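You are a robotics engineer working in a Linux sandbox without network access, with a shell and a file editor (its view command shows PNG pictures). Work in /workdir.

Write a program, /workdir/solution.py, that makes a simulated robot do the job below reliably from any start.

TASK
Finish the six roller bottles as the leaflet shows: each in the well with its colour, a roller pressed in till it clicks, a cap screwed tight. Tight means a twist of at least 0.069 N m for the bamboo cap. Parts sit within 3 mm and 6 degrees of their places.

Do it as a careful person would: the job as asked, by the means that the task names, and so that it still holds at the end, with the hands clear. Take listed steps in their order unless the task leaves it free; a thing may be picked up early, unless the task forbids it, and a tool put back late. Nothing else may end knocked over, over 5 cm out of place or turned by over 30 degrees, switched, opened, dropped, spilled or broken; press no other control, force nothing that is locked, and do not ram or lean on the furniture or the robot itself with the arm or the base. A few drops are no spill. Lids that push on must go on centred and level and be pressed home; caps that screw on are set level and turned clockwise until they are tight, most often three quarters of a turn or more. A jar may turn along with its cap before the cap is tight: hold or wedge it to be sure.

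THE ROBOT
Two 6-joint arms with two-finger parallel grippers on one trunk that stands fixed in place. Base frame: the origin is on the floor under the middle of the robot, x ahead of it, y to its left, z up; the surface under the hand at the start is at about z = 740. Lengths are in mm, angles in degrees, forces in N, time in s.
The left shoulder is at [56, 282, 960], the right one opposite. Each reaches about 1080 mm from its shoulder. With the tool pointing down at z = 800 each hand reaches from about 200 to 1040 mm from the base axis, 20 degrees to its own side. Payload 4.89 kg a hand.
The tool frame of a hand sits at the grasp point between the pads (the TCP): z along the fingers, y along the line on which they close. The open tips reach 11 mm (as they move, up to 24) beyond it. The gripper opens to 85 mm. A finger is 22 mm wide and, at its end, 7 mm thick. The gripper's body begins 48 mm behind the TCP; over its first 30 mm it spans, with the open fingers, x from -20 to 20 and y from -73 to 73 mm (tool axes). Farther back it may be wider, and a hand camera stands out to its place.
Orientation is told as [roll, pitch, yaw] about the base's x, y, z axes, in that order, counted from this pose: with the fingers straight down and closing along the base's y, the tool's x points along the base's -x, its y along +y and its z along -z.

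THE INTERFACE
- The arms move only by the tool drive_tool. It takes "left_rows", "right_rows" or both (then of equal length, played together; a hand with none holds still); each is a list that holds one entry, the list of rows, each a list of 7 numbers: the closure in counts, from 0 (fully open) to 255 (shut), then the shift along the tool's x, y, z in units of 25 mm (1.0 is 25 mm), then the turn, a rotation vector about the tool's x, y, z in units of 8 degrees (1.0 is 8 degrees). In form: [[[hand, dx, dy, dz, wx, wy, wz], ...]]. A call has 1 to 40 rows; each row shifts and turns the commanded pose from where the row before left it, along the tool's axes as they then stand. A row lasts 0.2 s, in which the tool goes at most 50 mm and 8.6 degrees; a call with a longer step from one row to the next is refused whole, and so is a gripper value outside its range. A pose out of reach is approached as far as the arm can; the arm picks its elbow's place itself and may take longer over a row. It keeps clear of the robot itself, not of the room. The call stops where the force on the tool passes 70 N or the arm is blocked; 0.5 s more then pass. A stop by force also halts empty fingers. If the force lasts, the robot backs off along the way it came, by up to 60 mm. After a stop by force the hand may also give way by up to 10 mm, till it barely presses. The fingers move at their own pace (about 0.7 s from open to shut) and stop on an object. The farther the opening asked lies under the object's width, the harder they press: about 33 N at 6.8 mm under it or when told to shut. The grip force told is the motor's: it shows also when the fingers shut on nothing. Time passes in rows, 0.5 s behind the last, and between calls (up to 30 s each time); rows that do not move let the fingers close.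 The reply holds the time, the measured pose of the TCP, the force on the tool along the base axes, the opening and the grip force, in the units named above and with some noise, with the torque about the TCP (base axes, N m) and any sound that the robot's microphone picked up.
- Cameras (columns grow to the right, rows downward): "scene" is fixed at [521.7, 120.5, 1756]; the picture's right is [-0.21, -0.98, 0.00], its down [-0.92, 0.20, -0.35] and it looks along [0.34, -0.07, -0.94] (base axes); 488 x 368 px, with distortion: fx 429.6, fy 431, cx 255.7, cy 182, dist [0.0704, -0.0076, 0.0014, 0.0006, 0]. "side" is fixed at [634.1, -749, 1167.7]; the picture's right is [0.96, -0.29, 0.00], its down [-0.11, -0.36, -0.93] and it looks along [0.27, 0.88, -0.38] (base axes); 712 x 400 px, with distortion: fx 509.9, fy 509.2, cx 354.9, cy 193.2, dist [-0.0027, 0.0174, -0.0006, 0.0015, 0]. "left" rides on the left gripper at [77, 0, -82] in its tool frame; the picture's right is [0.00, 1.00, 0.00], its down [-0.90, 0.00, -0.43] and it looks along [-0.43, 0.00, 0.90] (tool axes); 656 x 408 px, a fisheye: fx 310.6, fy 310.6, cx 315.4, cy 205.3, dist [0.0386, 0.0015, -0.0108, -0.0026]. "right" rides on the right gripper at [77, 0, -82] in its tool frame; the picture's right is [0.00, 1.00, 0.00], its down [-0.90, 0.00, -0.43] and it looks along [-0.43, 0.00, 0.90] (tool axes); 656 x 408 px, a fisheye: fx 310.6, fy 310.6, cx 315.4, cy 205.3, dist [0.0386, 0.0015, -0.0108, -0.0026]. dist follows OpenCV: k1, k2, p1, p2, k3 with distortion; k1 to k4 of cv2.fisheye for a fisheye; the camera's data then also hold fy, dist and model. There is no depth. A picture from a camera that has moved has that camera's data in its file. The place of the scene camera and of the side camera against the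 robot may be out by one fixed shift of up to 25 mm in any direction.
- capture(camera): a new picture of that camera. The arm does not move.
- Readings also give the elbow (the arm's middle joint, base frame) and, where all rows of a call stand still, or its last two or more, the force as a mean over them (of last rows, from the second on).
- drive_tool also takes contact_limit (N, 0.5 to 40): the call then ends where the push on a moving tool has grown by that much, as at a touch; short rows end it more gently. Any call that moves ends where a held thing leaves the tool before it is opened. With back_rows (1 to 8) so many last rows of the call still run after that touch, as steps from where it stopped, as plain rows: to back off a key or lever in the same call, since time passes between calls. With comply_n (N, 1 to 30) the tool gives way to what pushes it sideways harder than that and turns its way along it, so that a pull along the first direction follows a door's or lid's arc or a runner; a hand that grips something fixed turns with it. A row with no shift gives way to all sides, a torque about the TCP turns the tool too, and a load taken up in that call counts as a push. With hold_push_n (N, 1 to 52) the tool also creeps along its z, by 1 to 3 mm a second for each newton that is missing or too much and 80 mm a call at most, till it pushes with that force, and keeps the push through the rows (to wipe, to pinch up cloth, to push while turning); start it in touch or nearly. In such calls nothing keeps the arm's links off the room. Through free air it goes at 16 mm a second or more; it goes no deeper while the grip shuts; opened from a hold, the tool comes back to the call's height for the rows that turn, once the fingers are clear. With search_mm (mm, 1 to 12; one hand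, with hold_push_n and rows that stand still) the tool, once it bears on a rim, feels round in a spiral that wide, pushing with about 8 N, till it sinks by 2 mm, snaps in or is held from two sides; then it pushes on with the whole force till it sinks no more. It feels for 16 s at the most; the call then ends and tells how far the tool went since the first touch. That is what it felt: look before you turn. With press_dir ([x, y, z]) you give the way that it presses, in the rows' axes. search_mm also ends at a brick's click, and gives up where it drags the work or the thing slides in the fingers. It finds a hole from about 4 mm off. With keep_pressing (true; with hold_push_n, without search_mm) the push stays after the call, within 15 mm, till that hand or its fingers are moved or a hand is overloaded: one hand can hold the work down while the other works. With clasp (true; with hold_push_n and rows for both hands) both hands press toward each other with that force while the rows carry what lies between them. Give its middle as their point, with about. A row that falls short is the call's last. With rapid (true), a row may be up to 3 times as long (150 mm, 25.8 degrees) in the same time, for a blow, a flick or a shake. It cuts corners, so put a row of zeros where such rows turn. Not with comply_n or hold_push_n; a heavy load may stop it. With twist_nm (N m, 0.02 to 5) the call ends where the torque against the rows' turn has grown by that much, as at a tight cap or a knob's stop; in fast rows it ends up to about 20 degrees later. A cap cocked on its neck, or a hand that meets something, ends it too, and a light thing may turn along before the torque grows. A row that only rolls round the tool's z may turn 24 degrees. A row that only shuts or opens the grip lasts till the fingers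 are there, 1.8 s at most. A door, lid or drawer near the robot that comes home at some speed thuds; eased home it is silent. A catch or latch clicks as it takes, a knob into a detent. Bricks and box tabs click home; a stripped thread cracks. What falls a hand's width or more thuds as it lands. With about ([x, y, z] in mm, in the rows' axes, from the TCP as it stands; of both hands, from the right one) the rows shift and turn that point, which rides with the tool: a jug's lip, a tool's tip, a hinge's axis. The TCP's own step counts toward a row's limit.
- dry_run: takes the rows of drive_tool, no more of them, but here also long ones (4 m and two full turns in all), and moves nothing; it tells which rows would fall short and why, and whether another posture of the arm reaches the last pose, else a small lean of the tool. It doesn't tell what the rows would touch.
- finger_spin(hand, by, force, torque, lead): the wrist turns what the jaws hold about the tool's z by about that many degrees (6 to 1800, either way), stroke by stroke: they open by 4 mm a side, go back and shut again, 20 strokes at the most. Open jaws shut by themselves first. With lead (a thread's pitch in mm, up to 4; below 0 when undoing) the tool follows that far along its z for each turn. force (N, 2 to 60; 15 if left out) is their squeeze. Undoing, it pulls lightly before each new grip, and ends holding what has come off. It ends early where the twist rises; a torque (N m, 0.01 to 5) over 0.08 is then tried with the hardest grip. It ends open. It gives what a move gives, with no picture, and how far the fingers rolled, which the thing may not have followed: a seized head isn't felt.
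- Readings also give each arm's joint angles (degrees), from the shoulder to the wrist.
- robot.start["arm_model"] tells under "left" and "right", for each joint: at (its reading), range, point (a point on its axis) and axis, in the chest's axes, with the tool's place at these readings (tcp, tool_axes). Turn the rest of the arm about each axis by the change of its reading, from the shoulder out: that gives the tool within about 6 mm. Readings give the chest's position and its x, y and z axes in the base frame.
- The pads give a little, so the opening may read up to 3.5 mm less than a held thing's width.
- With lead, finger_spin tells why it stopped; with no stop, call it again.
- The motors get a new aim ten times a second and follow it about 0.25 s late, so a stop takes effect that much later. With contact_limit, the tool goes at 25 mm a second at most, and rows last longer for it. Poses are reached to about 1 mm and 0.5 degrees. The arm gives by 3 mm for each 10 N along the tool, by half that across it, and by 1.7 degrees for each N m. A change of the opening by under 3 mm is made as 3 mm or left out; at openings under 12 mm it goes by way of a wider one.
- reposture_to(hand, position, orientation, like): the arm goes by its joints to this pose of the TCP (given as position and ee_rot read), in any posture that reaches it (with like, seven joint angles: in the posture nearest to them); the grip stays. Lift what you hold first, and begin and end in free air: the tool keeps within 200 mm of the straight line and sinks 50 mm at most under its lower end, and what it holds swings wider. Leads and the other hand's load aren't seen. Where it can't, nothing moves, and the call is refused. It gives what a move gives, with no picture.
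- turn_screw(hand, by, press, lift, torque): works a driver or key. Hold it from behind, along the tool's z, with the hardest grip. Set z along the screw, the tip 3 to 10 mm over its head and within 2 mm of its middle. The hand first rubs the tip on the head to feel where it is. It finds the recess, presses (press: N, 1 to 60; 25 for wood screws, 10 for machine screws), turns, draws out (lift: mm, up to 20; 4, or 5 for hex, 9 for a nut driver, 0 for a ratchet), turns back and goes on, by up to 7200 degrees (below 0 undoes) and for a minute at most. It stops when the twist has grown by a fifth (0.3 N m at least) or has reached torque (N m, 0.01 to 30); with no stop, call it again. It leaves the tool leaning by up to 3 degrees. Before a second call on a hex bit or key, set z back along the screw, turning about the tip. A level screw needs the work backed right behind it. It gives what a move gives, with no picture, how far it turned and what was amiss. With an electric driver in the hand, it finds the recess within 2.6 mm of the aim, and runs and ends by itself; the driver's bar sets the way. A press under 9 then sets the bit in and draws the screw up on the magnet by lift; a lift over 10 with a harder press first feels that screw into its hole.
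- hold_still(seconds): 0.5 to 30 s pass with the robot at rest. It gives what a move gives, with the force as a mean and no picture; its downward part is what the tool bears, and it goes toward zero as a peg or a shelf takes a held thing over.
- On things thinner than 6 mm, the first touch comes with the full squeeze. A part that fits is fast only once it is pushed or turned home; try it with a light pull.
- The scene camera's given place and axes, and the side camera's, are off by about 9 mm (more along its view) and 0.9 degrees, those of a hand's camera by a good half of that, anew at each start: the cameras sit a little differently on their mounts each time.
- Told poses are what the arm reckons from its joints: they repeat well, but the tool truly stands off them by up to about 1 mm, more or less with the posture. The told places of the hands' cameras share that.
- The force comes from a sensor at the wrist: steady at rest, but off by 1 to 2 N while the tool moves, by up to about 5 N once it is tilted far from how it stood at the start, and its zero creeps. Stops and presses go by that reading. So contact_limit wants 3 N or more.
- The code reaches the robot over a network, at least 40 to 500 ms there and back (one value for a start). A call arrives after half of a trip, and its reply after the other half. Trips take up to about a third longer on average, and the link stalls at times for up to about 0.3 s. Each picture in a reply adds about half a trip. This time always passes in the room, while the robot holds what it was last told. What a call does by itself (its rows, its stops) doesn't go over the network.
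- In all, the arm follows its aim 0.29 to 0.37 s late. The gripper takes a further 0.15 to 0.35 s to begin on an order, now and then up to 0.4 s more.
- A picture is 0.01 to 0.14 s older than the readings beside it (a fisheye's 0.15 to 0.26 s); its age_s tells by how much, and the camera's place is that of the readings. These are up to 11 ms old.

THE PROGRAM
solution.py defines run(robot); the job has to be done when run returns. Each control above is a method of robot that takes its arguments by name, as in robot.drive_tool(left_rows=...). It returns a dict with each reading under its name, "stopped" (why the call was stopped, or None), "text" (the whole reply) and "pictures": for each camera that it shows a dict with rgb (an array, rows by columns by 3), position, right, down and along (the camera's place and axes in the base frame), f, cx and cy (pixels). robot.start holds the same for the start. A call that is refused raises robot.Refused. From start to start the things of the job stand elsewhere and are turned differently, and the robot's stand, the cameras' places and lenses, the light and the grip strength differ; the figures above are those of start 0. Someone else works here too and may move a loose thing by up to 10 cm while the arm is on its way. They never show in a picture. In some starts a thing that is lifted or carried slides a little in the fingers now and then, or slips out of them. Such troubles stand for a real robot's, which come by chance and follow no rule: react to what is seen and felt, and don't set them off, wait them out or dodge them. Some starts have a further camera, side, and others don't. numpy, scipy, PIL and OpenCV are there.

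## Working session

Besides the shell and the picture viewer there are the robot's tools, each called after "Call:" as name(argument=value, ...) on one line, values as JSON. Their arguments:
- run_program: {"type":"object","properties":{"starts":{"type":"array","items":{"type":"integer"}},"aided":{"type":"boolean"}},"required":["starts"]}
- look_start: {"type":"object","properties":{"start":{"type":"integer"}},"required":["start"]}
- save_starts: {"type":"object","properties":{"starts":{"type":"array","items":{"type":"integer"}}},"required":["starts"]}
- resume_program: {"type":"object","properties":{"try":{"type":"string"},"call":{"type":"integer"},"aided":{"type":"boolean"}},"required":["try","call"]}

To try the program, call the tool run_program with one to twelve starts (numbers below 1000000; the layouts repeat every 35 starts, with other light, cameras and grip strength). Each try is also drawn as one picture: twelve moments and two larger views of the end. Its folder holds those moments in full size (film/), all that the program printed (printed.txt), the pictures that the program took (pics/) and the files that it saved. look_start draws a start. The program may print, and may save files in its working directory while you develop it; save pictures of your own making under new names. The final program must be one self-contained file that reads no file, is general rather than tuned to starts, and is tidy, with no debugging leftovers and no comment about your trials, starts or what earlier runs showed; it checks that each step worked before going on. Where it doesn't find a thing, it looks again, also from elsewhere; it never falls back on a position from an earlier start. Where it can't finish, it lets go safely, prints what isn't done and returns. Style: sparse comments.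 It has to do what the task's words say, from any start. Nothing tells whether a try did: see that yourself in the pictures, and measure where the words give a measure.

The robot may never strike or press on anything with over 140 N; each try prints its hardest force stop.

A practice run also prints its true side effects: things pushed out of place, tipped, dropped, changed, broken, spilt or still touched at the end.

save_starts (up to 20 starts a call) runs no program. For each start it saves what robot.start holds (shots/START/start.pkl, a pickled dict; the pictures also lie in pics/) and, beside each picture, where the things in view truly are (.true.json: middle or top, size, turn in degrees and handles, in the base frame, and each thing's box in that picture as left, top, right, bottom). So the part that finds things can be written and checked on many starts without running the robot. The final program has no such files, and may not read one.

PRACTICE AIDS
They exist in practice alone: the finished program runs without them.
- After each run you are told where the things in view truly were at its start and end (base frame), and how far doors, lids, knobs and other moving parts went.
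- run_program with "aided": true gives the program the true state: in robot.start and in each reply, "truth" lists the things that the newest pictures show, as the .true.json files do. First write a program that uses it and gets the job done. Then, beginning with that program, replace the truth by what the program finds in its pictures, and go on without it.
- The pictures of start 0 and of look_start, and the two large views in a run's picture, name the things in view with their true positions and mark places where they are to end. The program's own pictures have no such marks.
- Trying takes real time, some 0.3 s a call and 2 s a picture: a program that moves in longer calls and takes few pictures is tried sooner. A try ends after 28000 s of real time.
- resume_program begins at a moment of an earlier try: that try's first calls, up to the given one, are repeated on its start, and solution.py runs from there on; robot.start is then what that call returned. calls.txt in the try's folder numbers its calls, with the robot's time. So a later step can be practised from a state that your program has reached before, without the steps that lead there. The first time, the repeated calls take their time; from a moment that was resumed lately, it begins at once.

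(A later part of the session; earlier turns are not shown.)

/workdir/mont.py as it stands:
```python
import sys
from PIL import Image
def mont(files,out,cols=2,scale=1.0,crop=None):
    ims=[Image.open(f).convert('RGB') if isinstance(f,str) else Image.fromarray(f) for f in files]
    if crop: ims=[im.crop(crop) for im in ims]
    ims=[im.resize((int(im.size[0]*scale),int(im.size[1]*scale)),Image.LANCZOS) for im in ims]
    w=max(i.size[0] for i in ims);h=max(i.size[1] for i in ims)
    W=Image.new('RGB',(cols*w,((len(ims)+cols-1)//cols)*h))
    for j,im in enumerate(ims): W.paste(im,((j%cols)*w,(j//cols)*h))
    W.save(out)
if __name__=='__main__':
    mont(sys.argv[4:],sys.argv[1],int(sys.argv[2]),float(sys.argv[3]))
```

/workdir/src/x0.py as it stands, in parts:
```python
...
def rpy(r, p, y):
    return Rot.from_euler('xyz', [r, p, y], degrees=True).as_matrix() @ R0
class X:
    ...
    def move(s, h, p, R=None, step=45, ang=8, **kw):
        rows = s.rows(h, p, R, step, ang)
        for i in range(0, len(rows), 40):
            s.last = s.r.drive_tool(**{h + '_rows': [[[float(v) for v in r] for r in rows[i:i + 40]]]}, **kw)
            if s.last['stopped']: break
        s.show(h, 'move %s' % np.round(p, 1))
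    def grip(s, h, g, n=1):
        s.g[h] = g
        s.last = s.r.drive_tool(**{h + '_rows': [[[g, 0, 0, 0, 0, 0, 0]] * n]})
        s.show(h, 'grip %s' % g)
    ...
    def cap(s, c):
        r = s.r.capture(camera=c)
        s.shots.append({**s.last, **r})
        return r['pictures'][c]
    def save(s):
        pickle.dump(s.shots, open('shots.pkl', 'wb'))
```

View /workdir/v/a.png

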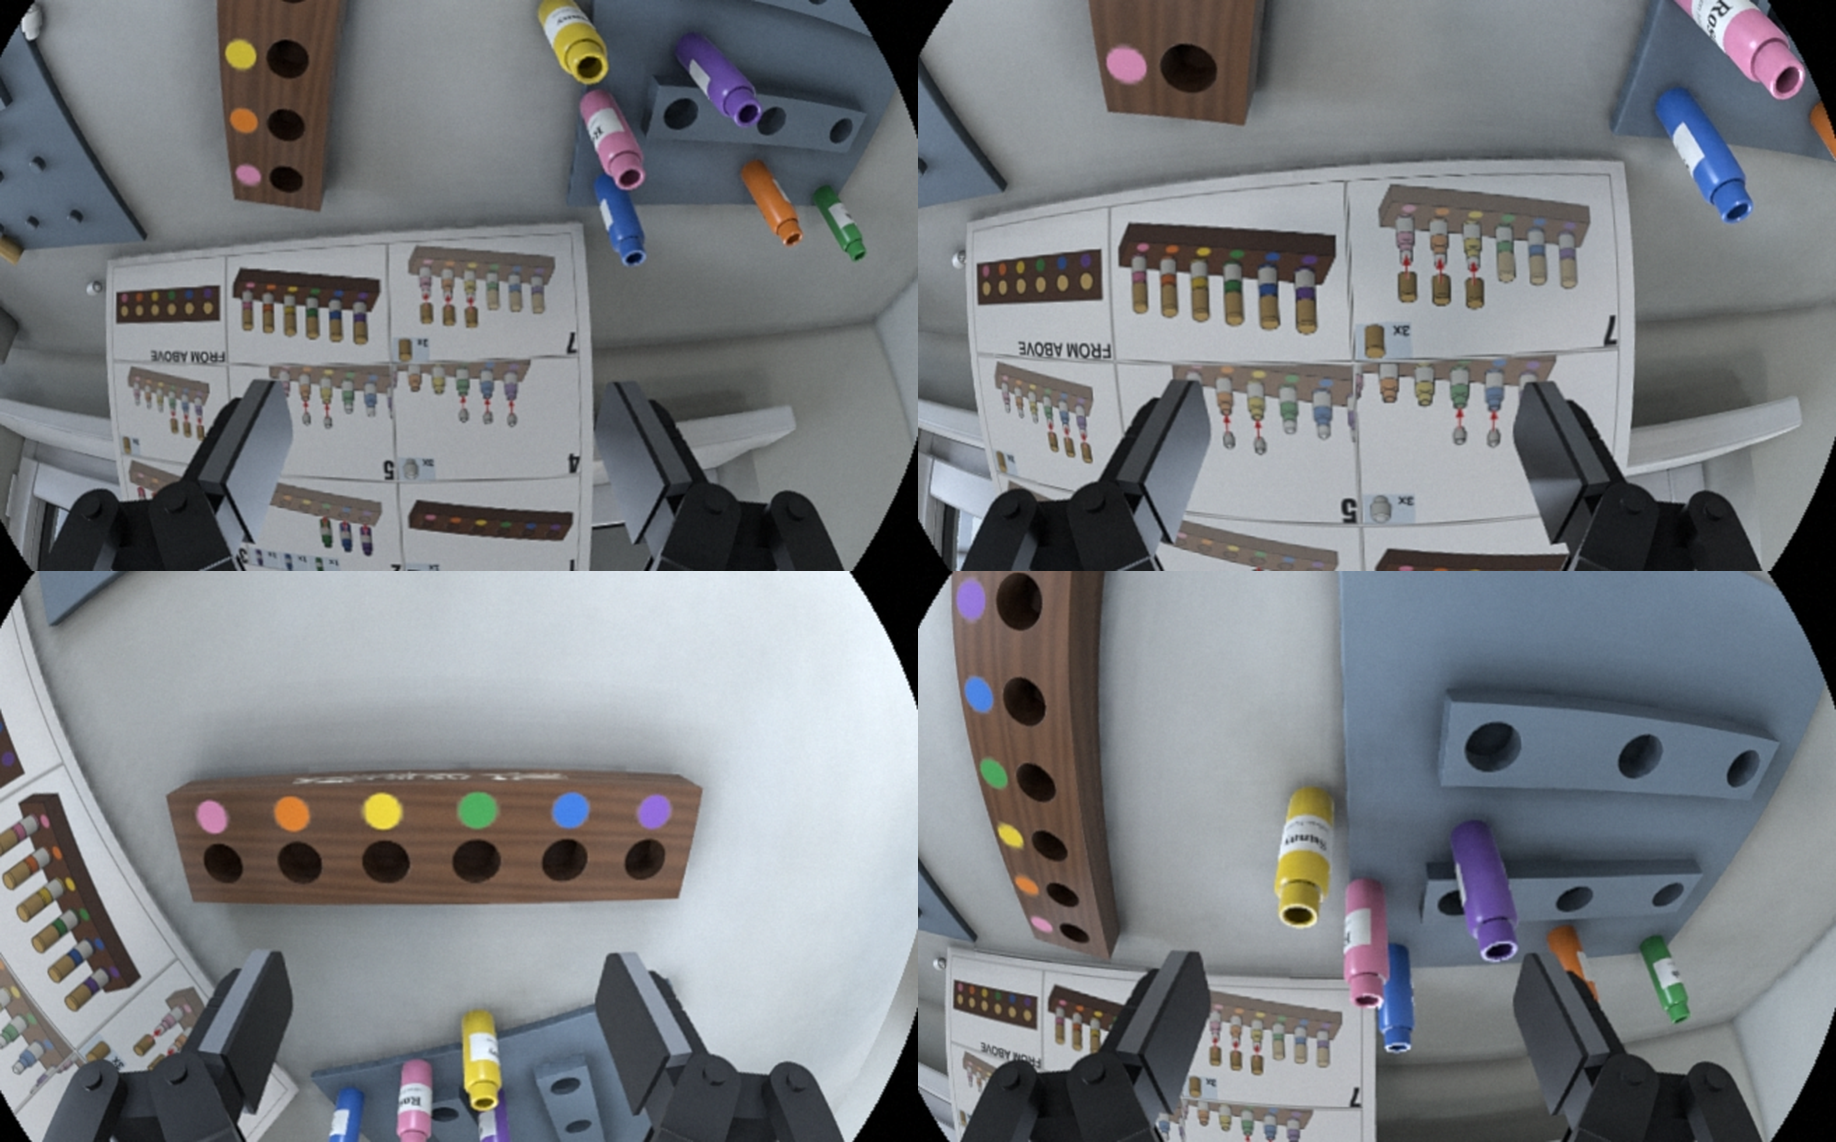

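View /workdir/v/b.png

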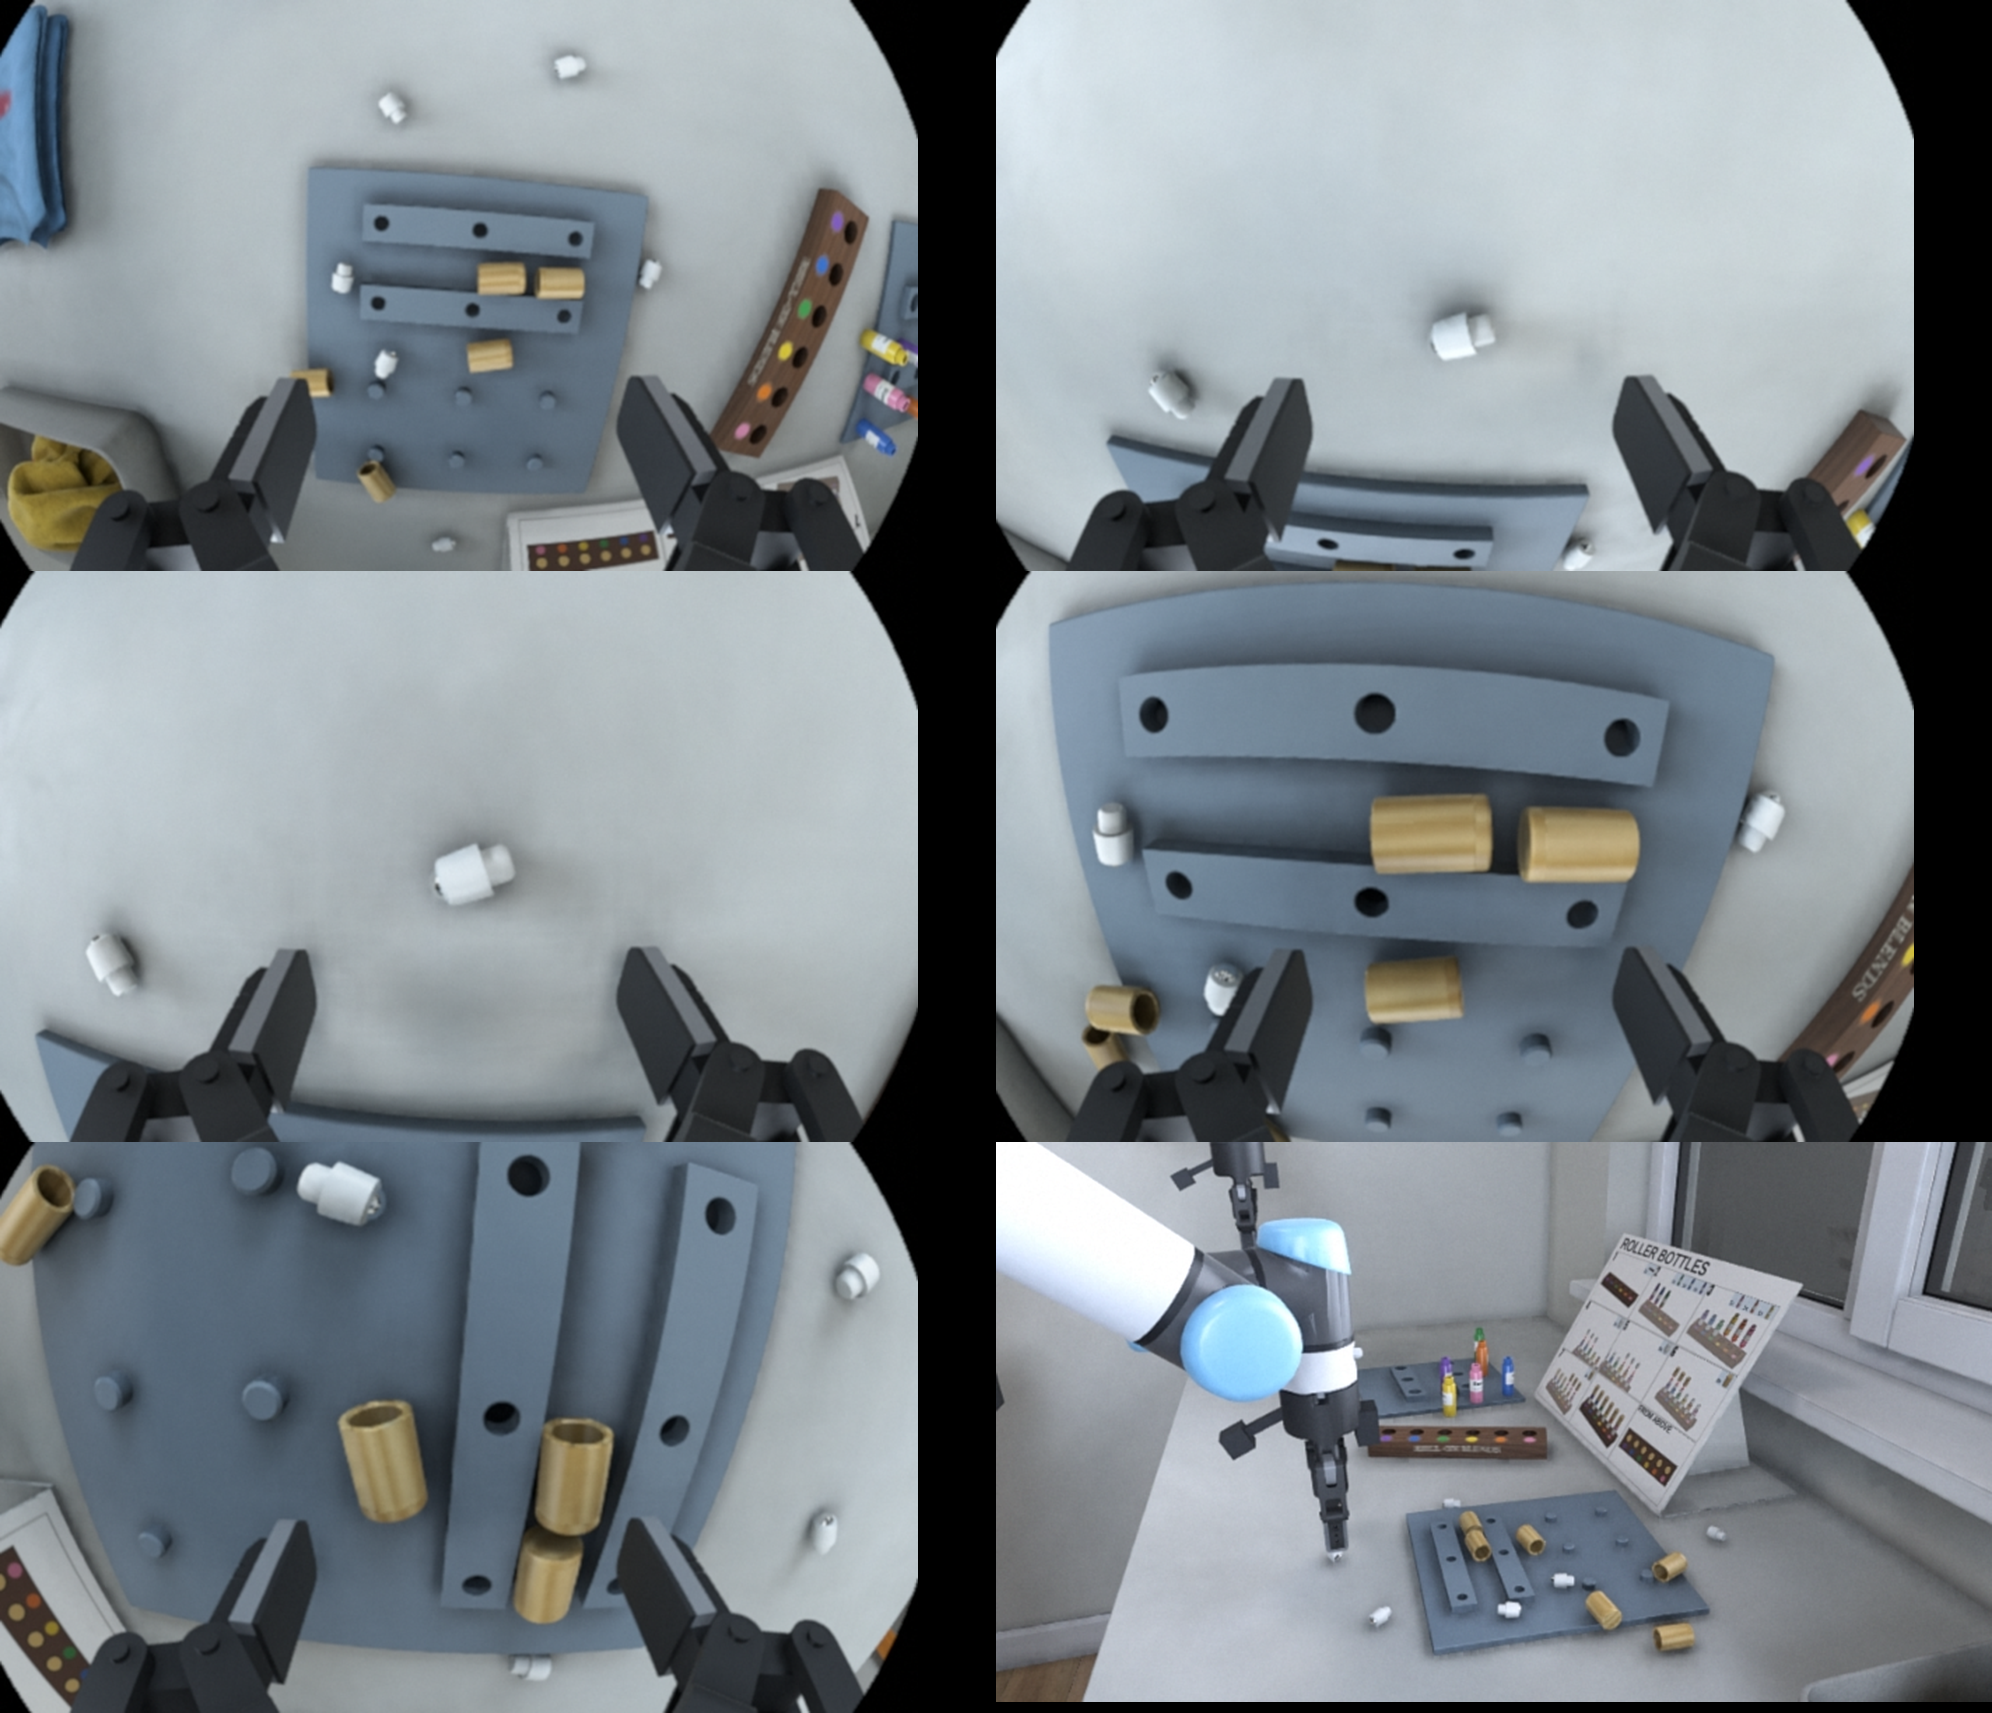

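```bash
cd /workdir
cat src/x0.py > solution.py; cat >> solution.py <<'EOF'
def look(x, h, target, yaw, pitch, dist):
    R = rpy(0, pitch, yaw)
    along = R @ np.array([-0.43, 0, 0.903])
    p = np.array(target) - dist * along - R @ np.array([77, 0, -82])
    x.move(h, p, R)
    x.last = x.r.hold_still(seconds=0.5)
    x.cap(h)
def run(robot):
    x = X(robot)
    c = [830, 135, 764]
    for yaw, pitch, d in ((70, 25, 190), (70, -10, 190), (0, 10, 200), (-60, 0, 200), (-110, 25, 200), (-110, -10, 200)):
        look(x, 'left', c, yaw, pitch, d)
    look(x, 'left', [873, 258, 780], 0, -10, 200)
    look(x, 'left', [873, 258, 775], 10, -50, 150)
    x.move('left', [600, 300, 1000], rpy(0, 0, 0))
    x.move('right', [600, -50, 900], rpy(0, 0, 0))
    look(x, 'left', [600, -50, 970], -90, -64, 260)
    x.move('right', [600, -50, 900], rpy(0, 0, 90))
    x.cap('left')
    x.grip('right', 195)
    x.cap('left'); x.cap('right')
    x.move('right', [600, -50, 900], rpy(0, 0, -90))
    x.cap('left')
    x.grip('right', 255)
    x.cap('left'); x.cap('right')
    x.grip('right', 0)
    x.move('left', [600, 400, 1000], rpy(0, 0, 0))
    for yaw, pitch, d in ((70, -10, 190), (0, -10, 200), (120, 0, 200)):
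        look(x, 'right', [790, 150, 764], yaw, pitch, d)
    x.move('right', [700, -50, 900], rpy(0, 0, 0))
    look(x, 'right', [664, -104, 747], 14, 25, 140)
    look(x, 'right', [664, -104, 747], 104, -20, 150)
    look(x, 'right', [664, -104, 747], -76, -20, 150)
    x.move('right', [700, -100, 850], rpy(0, 0, 0))
    look(x, 'right', [864, -156, 758], 7, 15, 150)
    look(x, 'right', [864, -156, 758], 97, -35, 170)
    look(x, 'right', [840, -156, 758], 90, 25, 260)
    x.save()
EOF
```

```text
(no output)
```

Call:
run_program(starts=[0], aided=true)

```text
start 0: the program ran to its end; ended at 110 s after 70 calls; force stops 0; side effects: none; picture: runs/005_start0/film.png
truly, at the start (base frame, mm): bottle block middle [855.0, 126.0, 752.0], turned -19.0 degrees; purple roller bottle middle [885.0, 331.0, 780.0], turned 93.0 degrees; blue roller bottle middle [983.0, 301.0, 780.0], turned 77.0 degrees; green roller bottle middle [987.0, 493.0, 780.0], turned -130.0 degrees; yellow roller bottle middle [873.0, 258.0, 772.0], turned -92.0 degrees; orange roller bottle middle [969.0, 409.0, 780.0], turned 159.0 degrees; pink roller bottle middle [924.0, 283.0, 780.0], turned 11.0 degrees; steel roller middle [664.0, -104.0, 747.0], turned -166.0 degrees; bamboo cap middle [864.0, -156.0, 758.0], turned 7.0 degrees; steel roller middle [694.0, -222.0, 747.0], turned 106.0 degrees; bamboo cap middle [812.0, -110.0, 758.0], turned -1.0 degrees; steel roller middle [806.0, -35.0, 747.0], turned 66.0 degrees; bamboo cap middle [937.0, -329.0, 750.0], turned -96.0 degrees; steel roller middle [1070.0, -187.0, 747.0], turned -159.0 degrees; bamboo cap middle [981.0, -243.0, 758.0], turned 114.0 degrees; steel roller middle [872.0, -229.0, 755.0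], turned 84.0 degrees
truly, at the end (base frame, mm): bottle block middle [855.0, 126.0, 752.0], turned -19.0 degrees; purple roller bottle middle [885.0, 331.0, 780.0], turned 93.0 degrees; blue roller bottle middle [983.0, 301.0, 780.0], turned 77.0 degrees; green roller bottle middle [987.0, 493.0, 780.0], turned -130.0 degrees; yellow roller bottle middle [873.0, 258.0, 772.0], turned -92.0 degrees; orange roller bottle middle [969.0, 409.0, 780.0], turned 159.0 degrees; pink roller bottle middle [924.0, 283.0, 780.0], turned 11.0 degrees; steel roller middle [664.0, -104.0, 747.0], turned -166.0 degrees; bamboo cap middle [864.0, -156.0, 758.0], turned 7.0 degrees; steel roller middle [694.0, -222.0, 747.0], turned 106.0 degrees; bamboo cap middle [812.0, -110.0, 758.0], turned -1.0 degrees; steel roller middle [806.0, -35.0, 747.0], turned 66.0 degrees; bamboo cap middle [937.0, -329.0, 750.0], turned -96.0 degrees; steel roller middle [1070.0, -187.0, 747.0], turned -159.0 degrees; bamboo cap middle [981.0, -243.0, 758.0], turned 114.0 degrees; steel roller middle [872.0, -229.0, 755.0], turned 84.0 degrees
 t 33.9 [600.4, 300.9, 1000.0] [-0.2, -0.1, -0.2] F [-0.2, -0.7, 0.1] T [0.09, -0.01, 0.02] w 85.2 0.1  
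r move [600 -50 900] t 35.7 [599.7, -49.8, 899.8] [-0.1, 0.2, 0.0] F [0.2, -0.3, -0.1] T [0.05, 0.03, 0.0] w 85.2 0.1  
l move [ 600.   102.6 1005.7] t 39.3 [600.5, 102.2, 1005.6] [-0.4, -63.9, -89.6] F [2.9, 4.1, -1.2] T [-0.43, 0.16, -0.35] w 85.2 0.1  
r move [600 -50 900] t 44.1 [600.0, -50.3, 900.2] [-0.1, -0.1, 90.1] F [0.8, -0.5, -0.2] T [0.07, 0.12, -0.02] w 85.2 0.1  
r grip 195 t 46.4 [600.0, -50.0, 900.2] [-0.1, -0.1, 90.0] F [0.6, -0.6, -0.1] T [0.07, 0.1, -0.02] w 20.4 0.0  
r move [600 -50 900] t 52.4 [600.0, -50.3, 900.0] [0.1, -0.4, -90.2] F [-0.1, -0.2, 0.3] T [0.02, -0.02, 0.0] w 20.4 0.0  
r grip 255 t 54.1 [599.9, -50.2, 899.9] [0.1, -0.4, -90.1] F [-0.1, -0.1, 0.4] T [0.01, -0.02, -0.01] w 0.0 26.4  
r grip 0 t 56.8 [599.9, -50.2, 899.9] [0.1, -0.4, -90.1] F [0.1, -0.1, 0.4] T [0.01, 0.02, -0.01] w 85.2 0.0  
l move [ 600  400 1000] t 60.4 [600.6, 399.6, 1000.8] [0.1, -0.4, 0.0] F [-0.4, 0.1, 0.6] T [0.02, -0.07, 0.02] w 85.2 0.1  
r move [783.1 131.  851.4] t 65.5 [783.2, 131.1, 850.9] [0.1, -10.3, 69.9] F [0.5, 0.2, -0.1] T [-0.04, 0.07, 0.0] w 85.2 0.0  
r move [764.  150.  859.5] t 69.7 [764.9, 149.5, 859.7] [-0.2, -10.2, -0.2] F [-0.1, -0.9, -0.2] T [0.1, 0.0, 0.0] w 85.2 0.1  
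r move [794.5 142.2 862.6] t 75.0 [788.7, 142.4, 861.9] [-1.4, -1.2, 104.9] F [0.5, 0.1, 0.4] T [-0.02, 0.08, -0.01] w 85.2 0.1  
r move [700 -50 900] t 80.2 [702.0, -50.0, 901.6] [0.0, 0.0, 0.2] F [0.3, 0.8, -0.6] T [-0.12, 0.05, -0.02] w 85.2 0.2  
r move [697.  -95.8 780.2] t 81.8 [695.6, -96.4, 779.2] [-0.1, 25.0, 14.0] F [0.8, 1.0, -0.3] T [-0.11, 0.13, 0.06] w 85.2 0.0  
r move [ 665.6 -110.3  801.5] t 86.8 [666.2, -110.3, 802.3] [-0.1, -20.0, 104.1] F [0.8, -0.7, 0.0] T [0.13, 0.12, 0.03] w 85.2 0.1  
r move [662.4 -97.7 801.5] t 93.7 [662.7, -97.9, 801.5] [-0.2, -20.1, -75.8] F [0.1, 0.0, -0.6] T [-0.05, 0.0, -0.01] w 85.2 0.1  
r move [ 700 -100  850] t 98.0 [699.6, -100.2, 849.9] [0.0, -0.2, 0.1] F [0.2, 0.1, -0.1] T [-0.03, 0.03, -0.02] w 85.2 0.0  
r move [ 889.7 -152.8  806.4] t 100.0 [875.3, -149.5, 807.9] [0.4, 14.0, 6.4] F [0.9, 0.4, -0.5] T [-0.07, 0.14, 0.02] w 85.2 0.1  
r move [ 868.6 -193.5  818.8] t 104.9 [869.3, -193.4, 818.7] [0.2, -34.9, 96.9] F [1.2, -0.3, -0.4] T [0.08, 0.16, 0.1] w 85.2 0.0  
r move [ 840.  -123.   911.2] t 108.8 [839.2, -122.4, 910.7] [-0.3, 25.1, 89.9] F [-0.2, 0.4, -0.2] T [-0.09, -0.03, 0.01] w 85.2 0.0
```

```bash
cd /workdir && python3 - <<'EOF'
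import pickle,numpy as np
from mont import mont
S=pickle.load(open('runs/005_start0/shots.pkl','rb'))
ims=[list(s['pictures'].values())[0]['rgb'] for s in S]
print([list(s['pictures'])[0] for s in S])
mont([ims[i] for i in (7,8,9,10,11,12,13,14,0)],'v/a.png',3,1.0)
mont([ims[i] for i in (6,7,18,19,20,21,22)],'v/b.png',4,2.4,crop=(215,105,415,305))
EOF
```

```text
['left', 'left', 'left', 'left', 'left', 'left', 'left', 'left', 'left', 'left', 'left', 'right', 'left', 'left', 'right', 'right', 'right', 'right', 'right', 'right', 'right', 'right', 'right', 'right']
```

View /workdir/v/a.png

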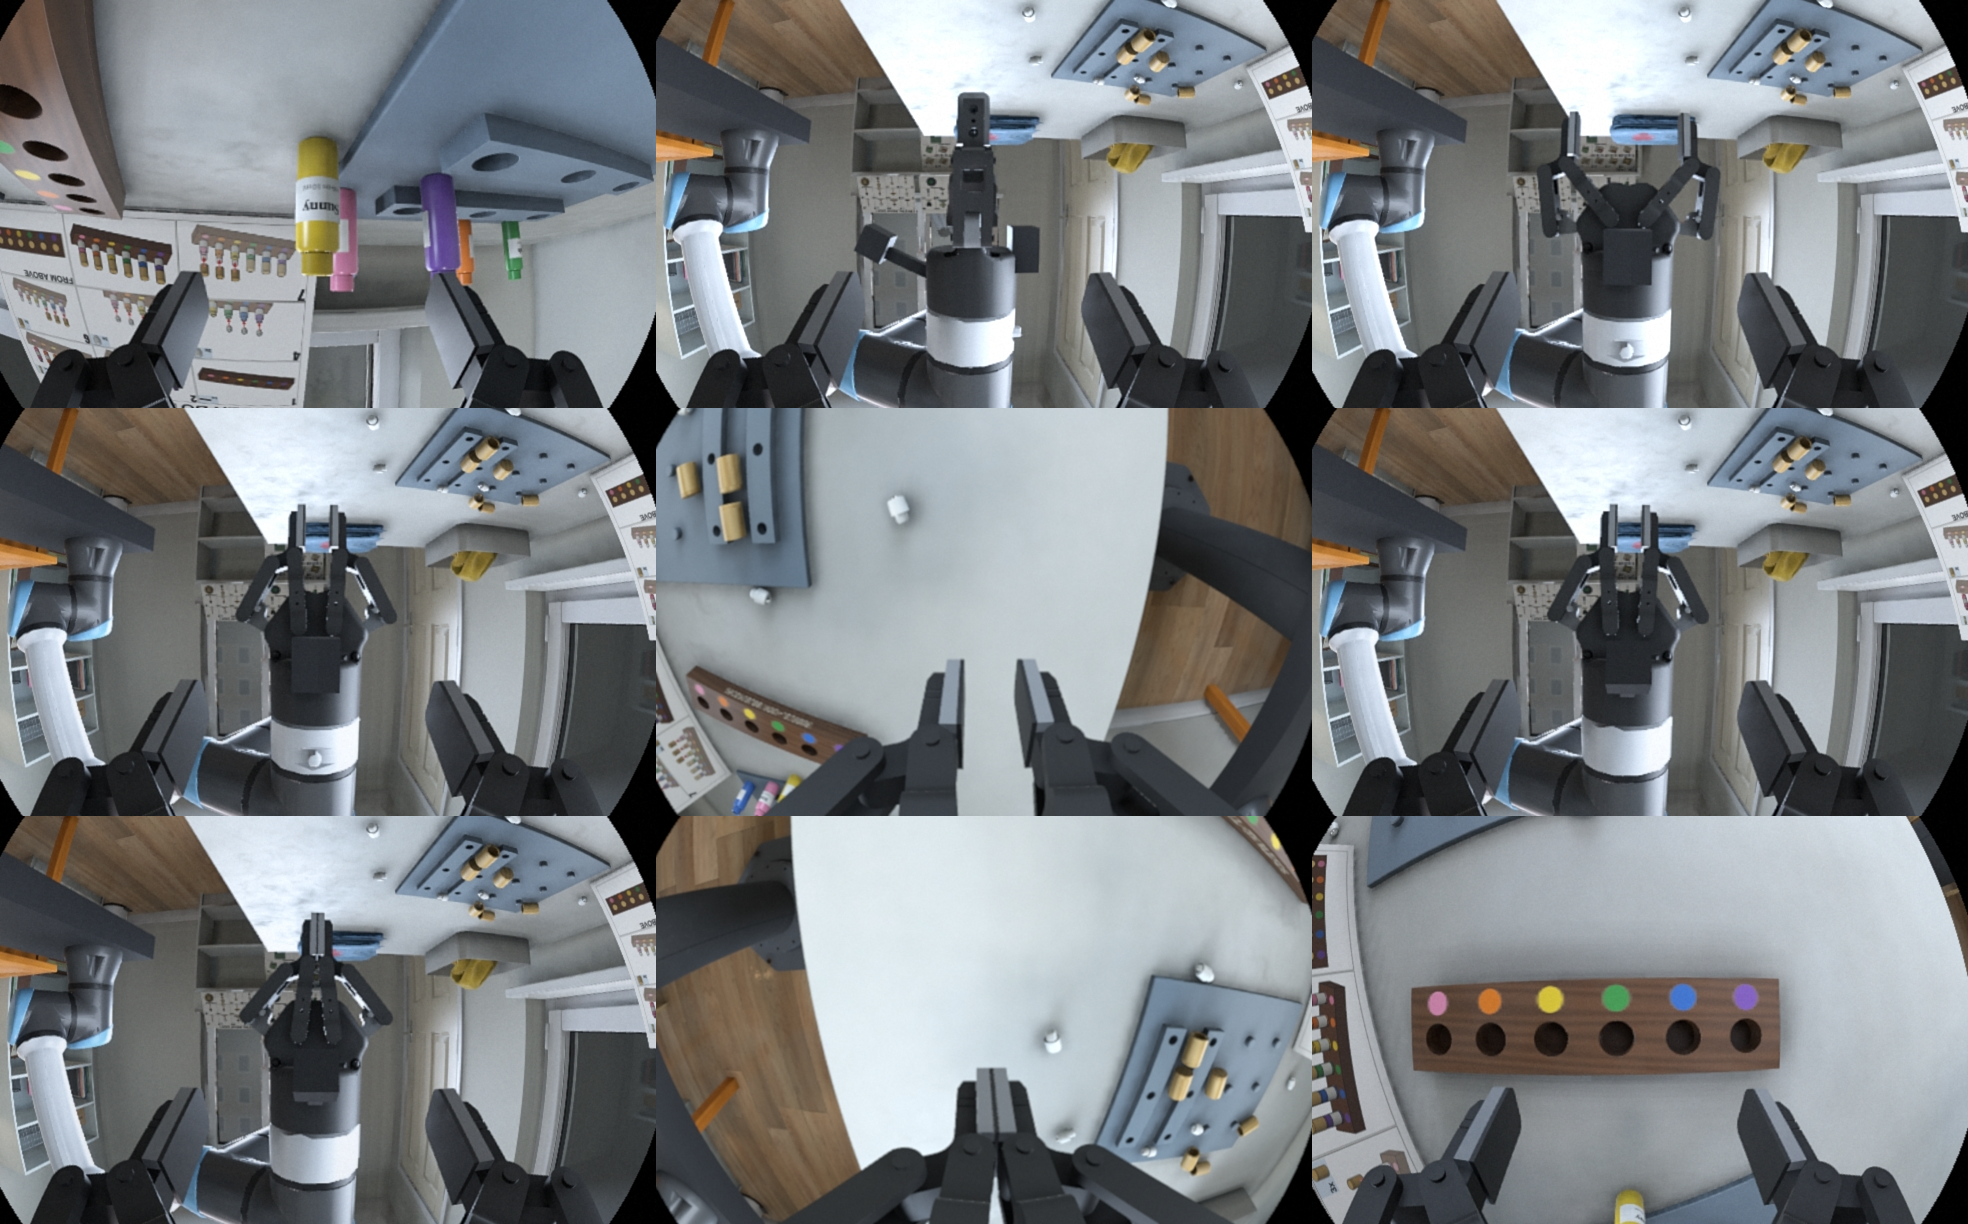

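View /workdir/v/b.png

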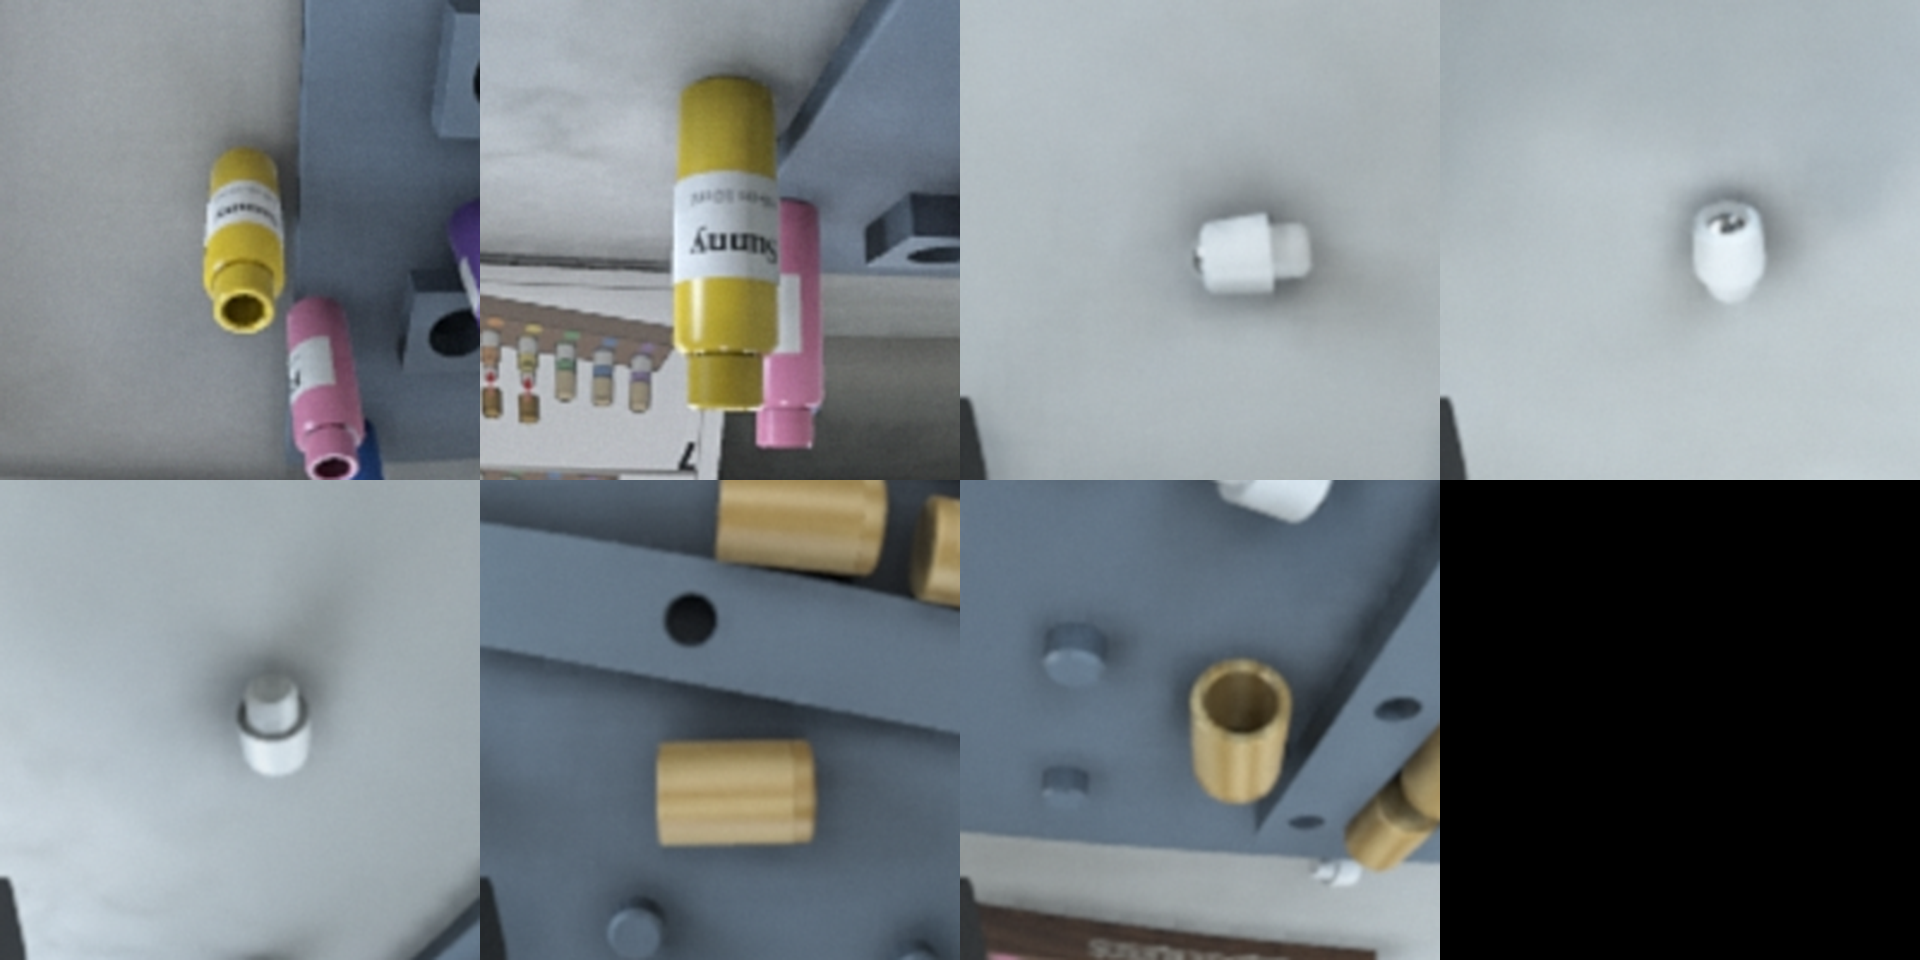

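```bash
cd /workdir && cat > t1.py <<'EOF'
import pickle,numpy as np,cv2
from scipy.spatial.transform import Rotation as Rot
from scipy.optimize import least_squares
from scipy import ndimage as ndi
class View:
    def __init__(s,pic,c=np.zeros(6)):
        s.pic=pic; s.rgb=pic['rgb']
        A=np.array([pic['right'],pic['down'],pic['along']]).T
        u,_,vt=np.linalg.svd(A);A=u@vt
        s.p=np.array(pic['position'])+A@c[:3]; s.A=A@Rot.from_rotvec(np.radians(c[3:6])).as_matrix()
        s.f=np.array([pic['f'],pic['fy']]); s.c=np.array([pic['cx'],pic['cy']]); s.k=pic['dist']
        if len(c)>6: s.f=s.f*(1+c[6]/100); s.c=s.c+c[7:9]
    def proj(s,P):
        q=(np.asarray(P,float)-s.p)@s.A
        r=np.hypot(q[...,0],q[...,1])+1e-9; t=np.arctan2(r,q[...,2]); k=s.k
        d=t*(1+t*t*(k[0]+t*t*(k[1]+t*t*(k[2]+t*t*k[3]))))
        return q[...,:2]*(d/r)[...,None]*s.f+s.c
    def warp(s,o,ex,ey,xs,ys):
        P=np.asarray(o)+xs[None,:,None]*np.asarray(ex)+ys[:,None,None]*np.asarray(ey)
        m=s.proj(P).astype(np.float32)
        return cv2.remap(s.rgb,m[...,0],m[...,1],cv2.INTER_CUBIC)
    def sample(s,P):
        m=s.proj(P)
        return np.stack([ndi.map_coordinates(s.rgb[...,i].astype(float),[m[...,1],m[...,0]],order=1) for i in range(3)],-1)
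def frame(b):
    a=np.radians(b[3]); return np.array(b[:3]),np.array([np.cos(a),np.sin(a),0]),np.array([-np.sin(a),np.cos(a),0])
def circle(v,c,r0,span):
    for it in range(3):
        an=np.linspace(0,2*np.pi,48,endpoint=False); d=np.stack([np.cos(an),np.sin(an),0*an],1)
        rs=np.arange(max(1,r0-span),r0+span,0.1)
        I=v.sample(c+d[:,None]*rs[None,:,None])
        g=np.linalg.norm(ndi.gaussian_filter1d(I,4,axis=1,order=1),axis=2)
        r=rs[g.argmax(1)]
        pts=d[:,:2]*r[:,None]
        f=least_squares(lambda q:np.linalg.norm(pts-q[:2],axis=1)-q[2],[0,0,r0],loss='cauchy',f_scale=0.3)
        c=c+[*f.x[:2],0]; span=max(2,span/2)
    return c,f.x[2],np.mean(abs(f.fun)<0.4)
if __name__=='__main__':
    S=pickle.load(open('runs/005_start0/shots.pkl','rb'))
    out={}
    for h,idx in (('left',range(6)),('right',(15,16,17))):
        b=np.array([855,126,764,-19.]); c=np.zeros(6); g=np.array([40,-16,8.])
        for it in range(3):
            obs=[]
            for i in idx:
                v=View(S[i]['pictures'][h],c); o,ex,ey=frame(b)
                for k in range(6):
                    for j,r0 in ((1,8),(2,10.5)):
                        P=o+ex*(k-2.5)*g[0]+ey*g[j]
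                        cc,r,q=circle(v,P,r0,6 if it==0 else 2.5)
                        if q>0.8: obs.append((i,k,j,v.proj(cc),r))
            def res(x):
                o,ex,ey=frame(x[:4]); g=x[4:7]; V={i:View(S[i]['pictures'][h],x[7:]) for i in idx}
                return np.concatenate([V[i].proj(o+ex*(k-2.5)*g[0]+ey*g[j])-px for i,k,j,px,r in obs])
            f=least_squares(res,np.r_[b,g,c],loss='soft_l1',f_scale=0.5); b,g,c=f.x[:4],f.x[4:7],f.x[7:]
        print(h,len(obs),b.round(2),g.round(2),c.round(2),'rms',f.fun.std(),[np.median([o[4] for o in obs if o[2]==j]) for j in (1,2)])
        for i in idx: print(i,np.mean([r for r,o in zip(f.fun.reshape(-1,2),obs) if o[0]==i],0).round(2))
        f=least_squares(res,np.r_[b,g,c,0,0,0]); print(f.x.round(2),f.fun.std())
        out[h]=c
    pickle.dump(out,open('cal0.pkl','wb'))
    R0=np.diag([-1.,1,-1])
    for i in (0,3,7,15,20):
        h=list(S[i]['pictures'])[0]; v=View(S[i]['pictures'][h]); R=Rot.from_euler('xyz',S[i][h+'_ee_rot'],degrees=True).as_matrix()@R0
        print(h,(R.T@(v.p-S[i][h+'_position'])).round(2),(R.T@v.A).round(4).tolist())
EOF
python3 t1.py
```

```text
left 71 [859.62 129.33 763.26 -19.06] [ 42.64 -22.11   3.46] [-0.95 -2.77 -7.13  0.01  0.06 -0.22] rms 0.2147773782195632 [np.float64(8.639988953976038), np.float64(11.22020901251934)]
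0 [-0.04 -0.06]
1 [0.11 0.14]
2 [-0.13 -0.08]
3 [0.21 0.12]
4 [-0.16  0.07]
5 [ 0.03 -0.18]
[ 5.9529e+02 -6.3591e+02  7.6325e+02 -1.9050e+01  4.2530e+01  7.8752e+02
  8.1304e+02 -8.7000e-01 -2.9100e+00 -8.3600e+00 -3.4000e-01  3.0000e-01
 -2.3000e-01  7.7000e-01  1.3900e+00  1.6100e+00] 0.20604872671851548
right 36 [851.2  116.12 765.77 -18.53] [40.39 -5.94 18.16] [-7.18  0.16 -0.23  0.32 -0.11 -0.33] rms 0.15934443328856832 [np.float64(8.257917951126398), np.float64(10.54434411590885)]
15 [-0.07  0.04]
16 [ 0.03 -0.04]
17 [ 0.05 -0.  ]
[ 8.5876e+02  1.3707e+02  7.6608e+02 -1.8980e+01  4.0640e+01 -2.8870e+01
 -4.6200e+00 -6.5800e+00  2.8000e-01 -1.1200e+00  6.1000e-01 -7.3000e-01
  8.0000e-02 -2.4000e-01 -2.2800e+00 -1.5100e+00] 0.15280172861603475
left [ 75.93  -0.64 -81.11] [[-0.0018, -0.9038, -0.4279], [1.0, -0.0017, -0.0005], [-0.0003, -0.4279, 0.9038]]
left [ 76.95   0.85 -80.64] [[-0.0014, -0.902, -0.4317], [1.0, -0.0005, -0.0023], [0.0019, -0.4317, 0.902]]
left [ 76.65   0.26 -80.14] [[0.0008, -0.9028, -0.4301], [1.0, 0.002, -0.0023], [0.003, -0.4301, 0.9028]]
right [ 76.98   0.74 -81.48] [[-0.0016, -0.9033, -0.4291], [1.0, -0.0008, -0.0018], [0.0013, -0.4291, 0.9033]]
right [ 77.44  -0.52 -81.61] [[-0.0001, -0.9015, -0.4328], [1.0, 0.0003, -0.0008], [0.0008, -0.4328, 0.9015]]
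```

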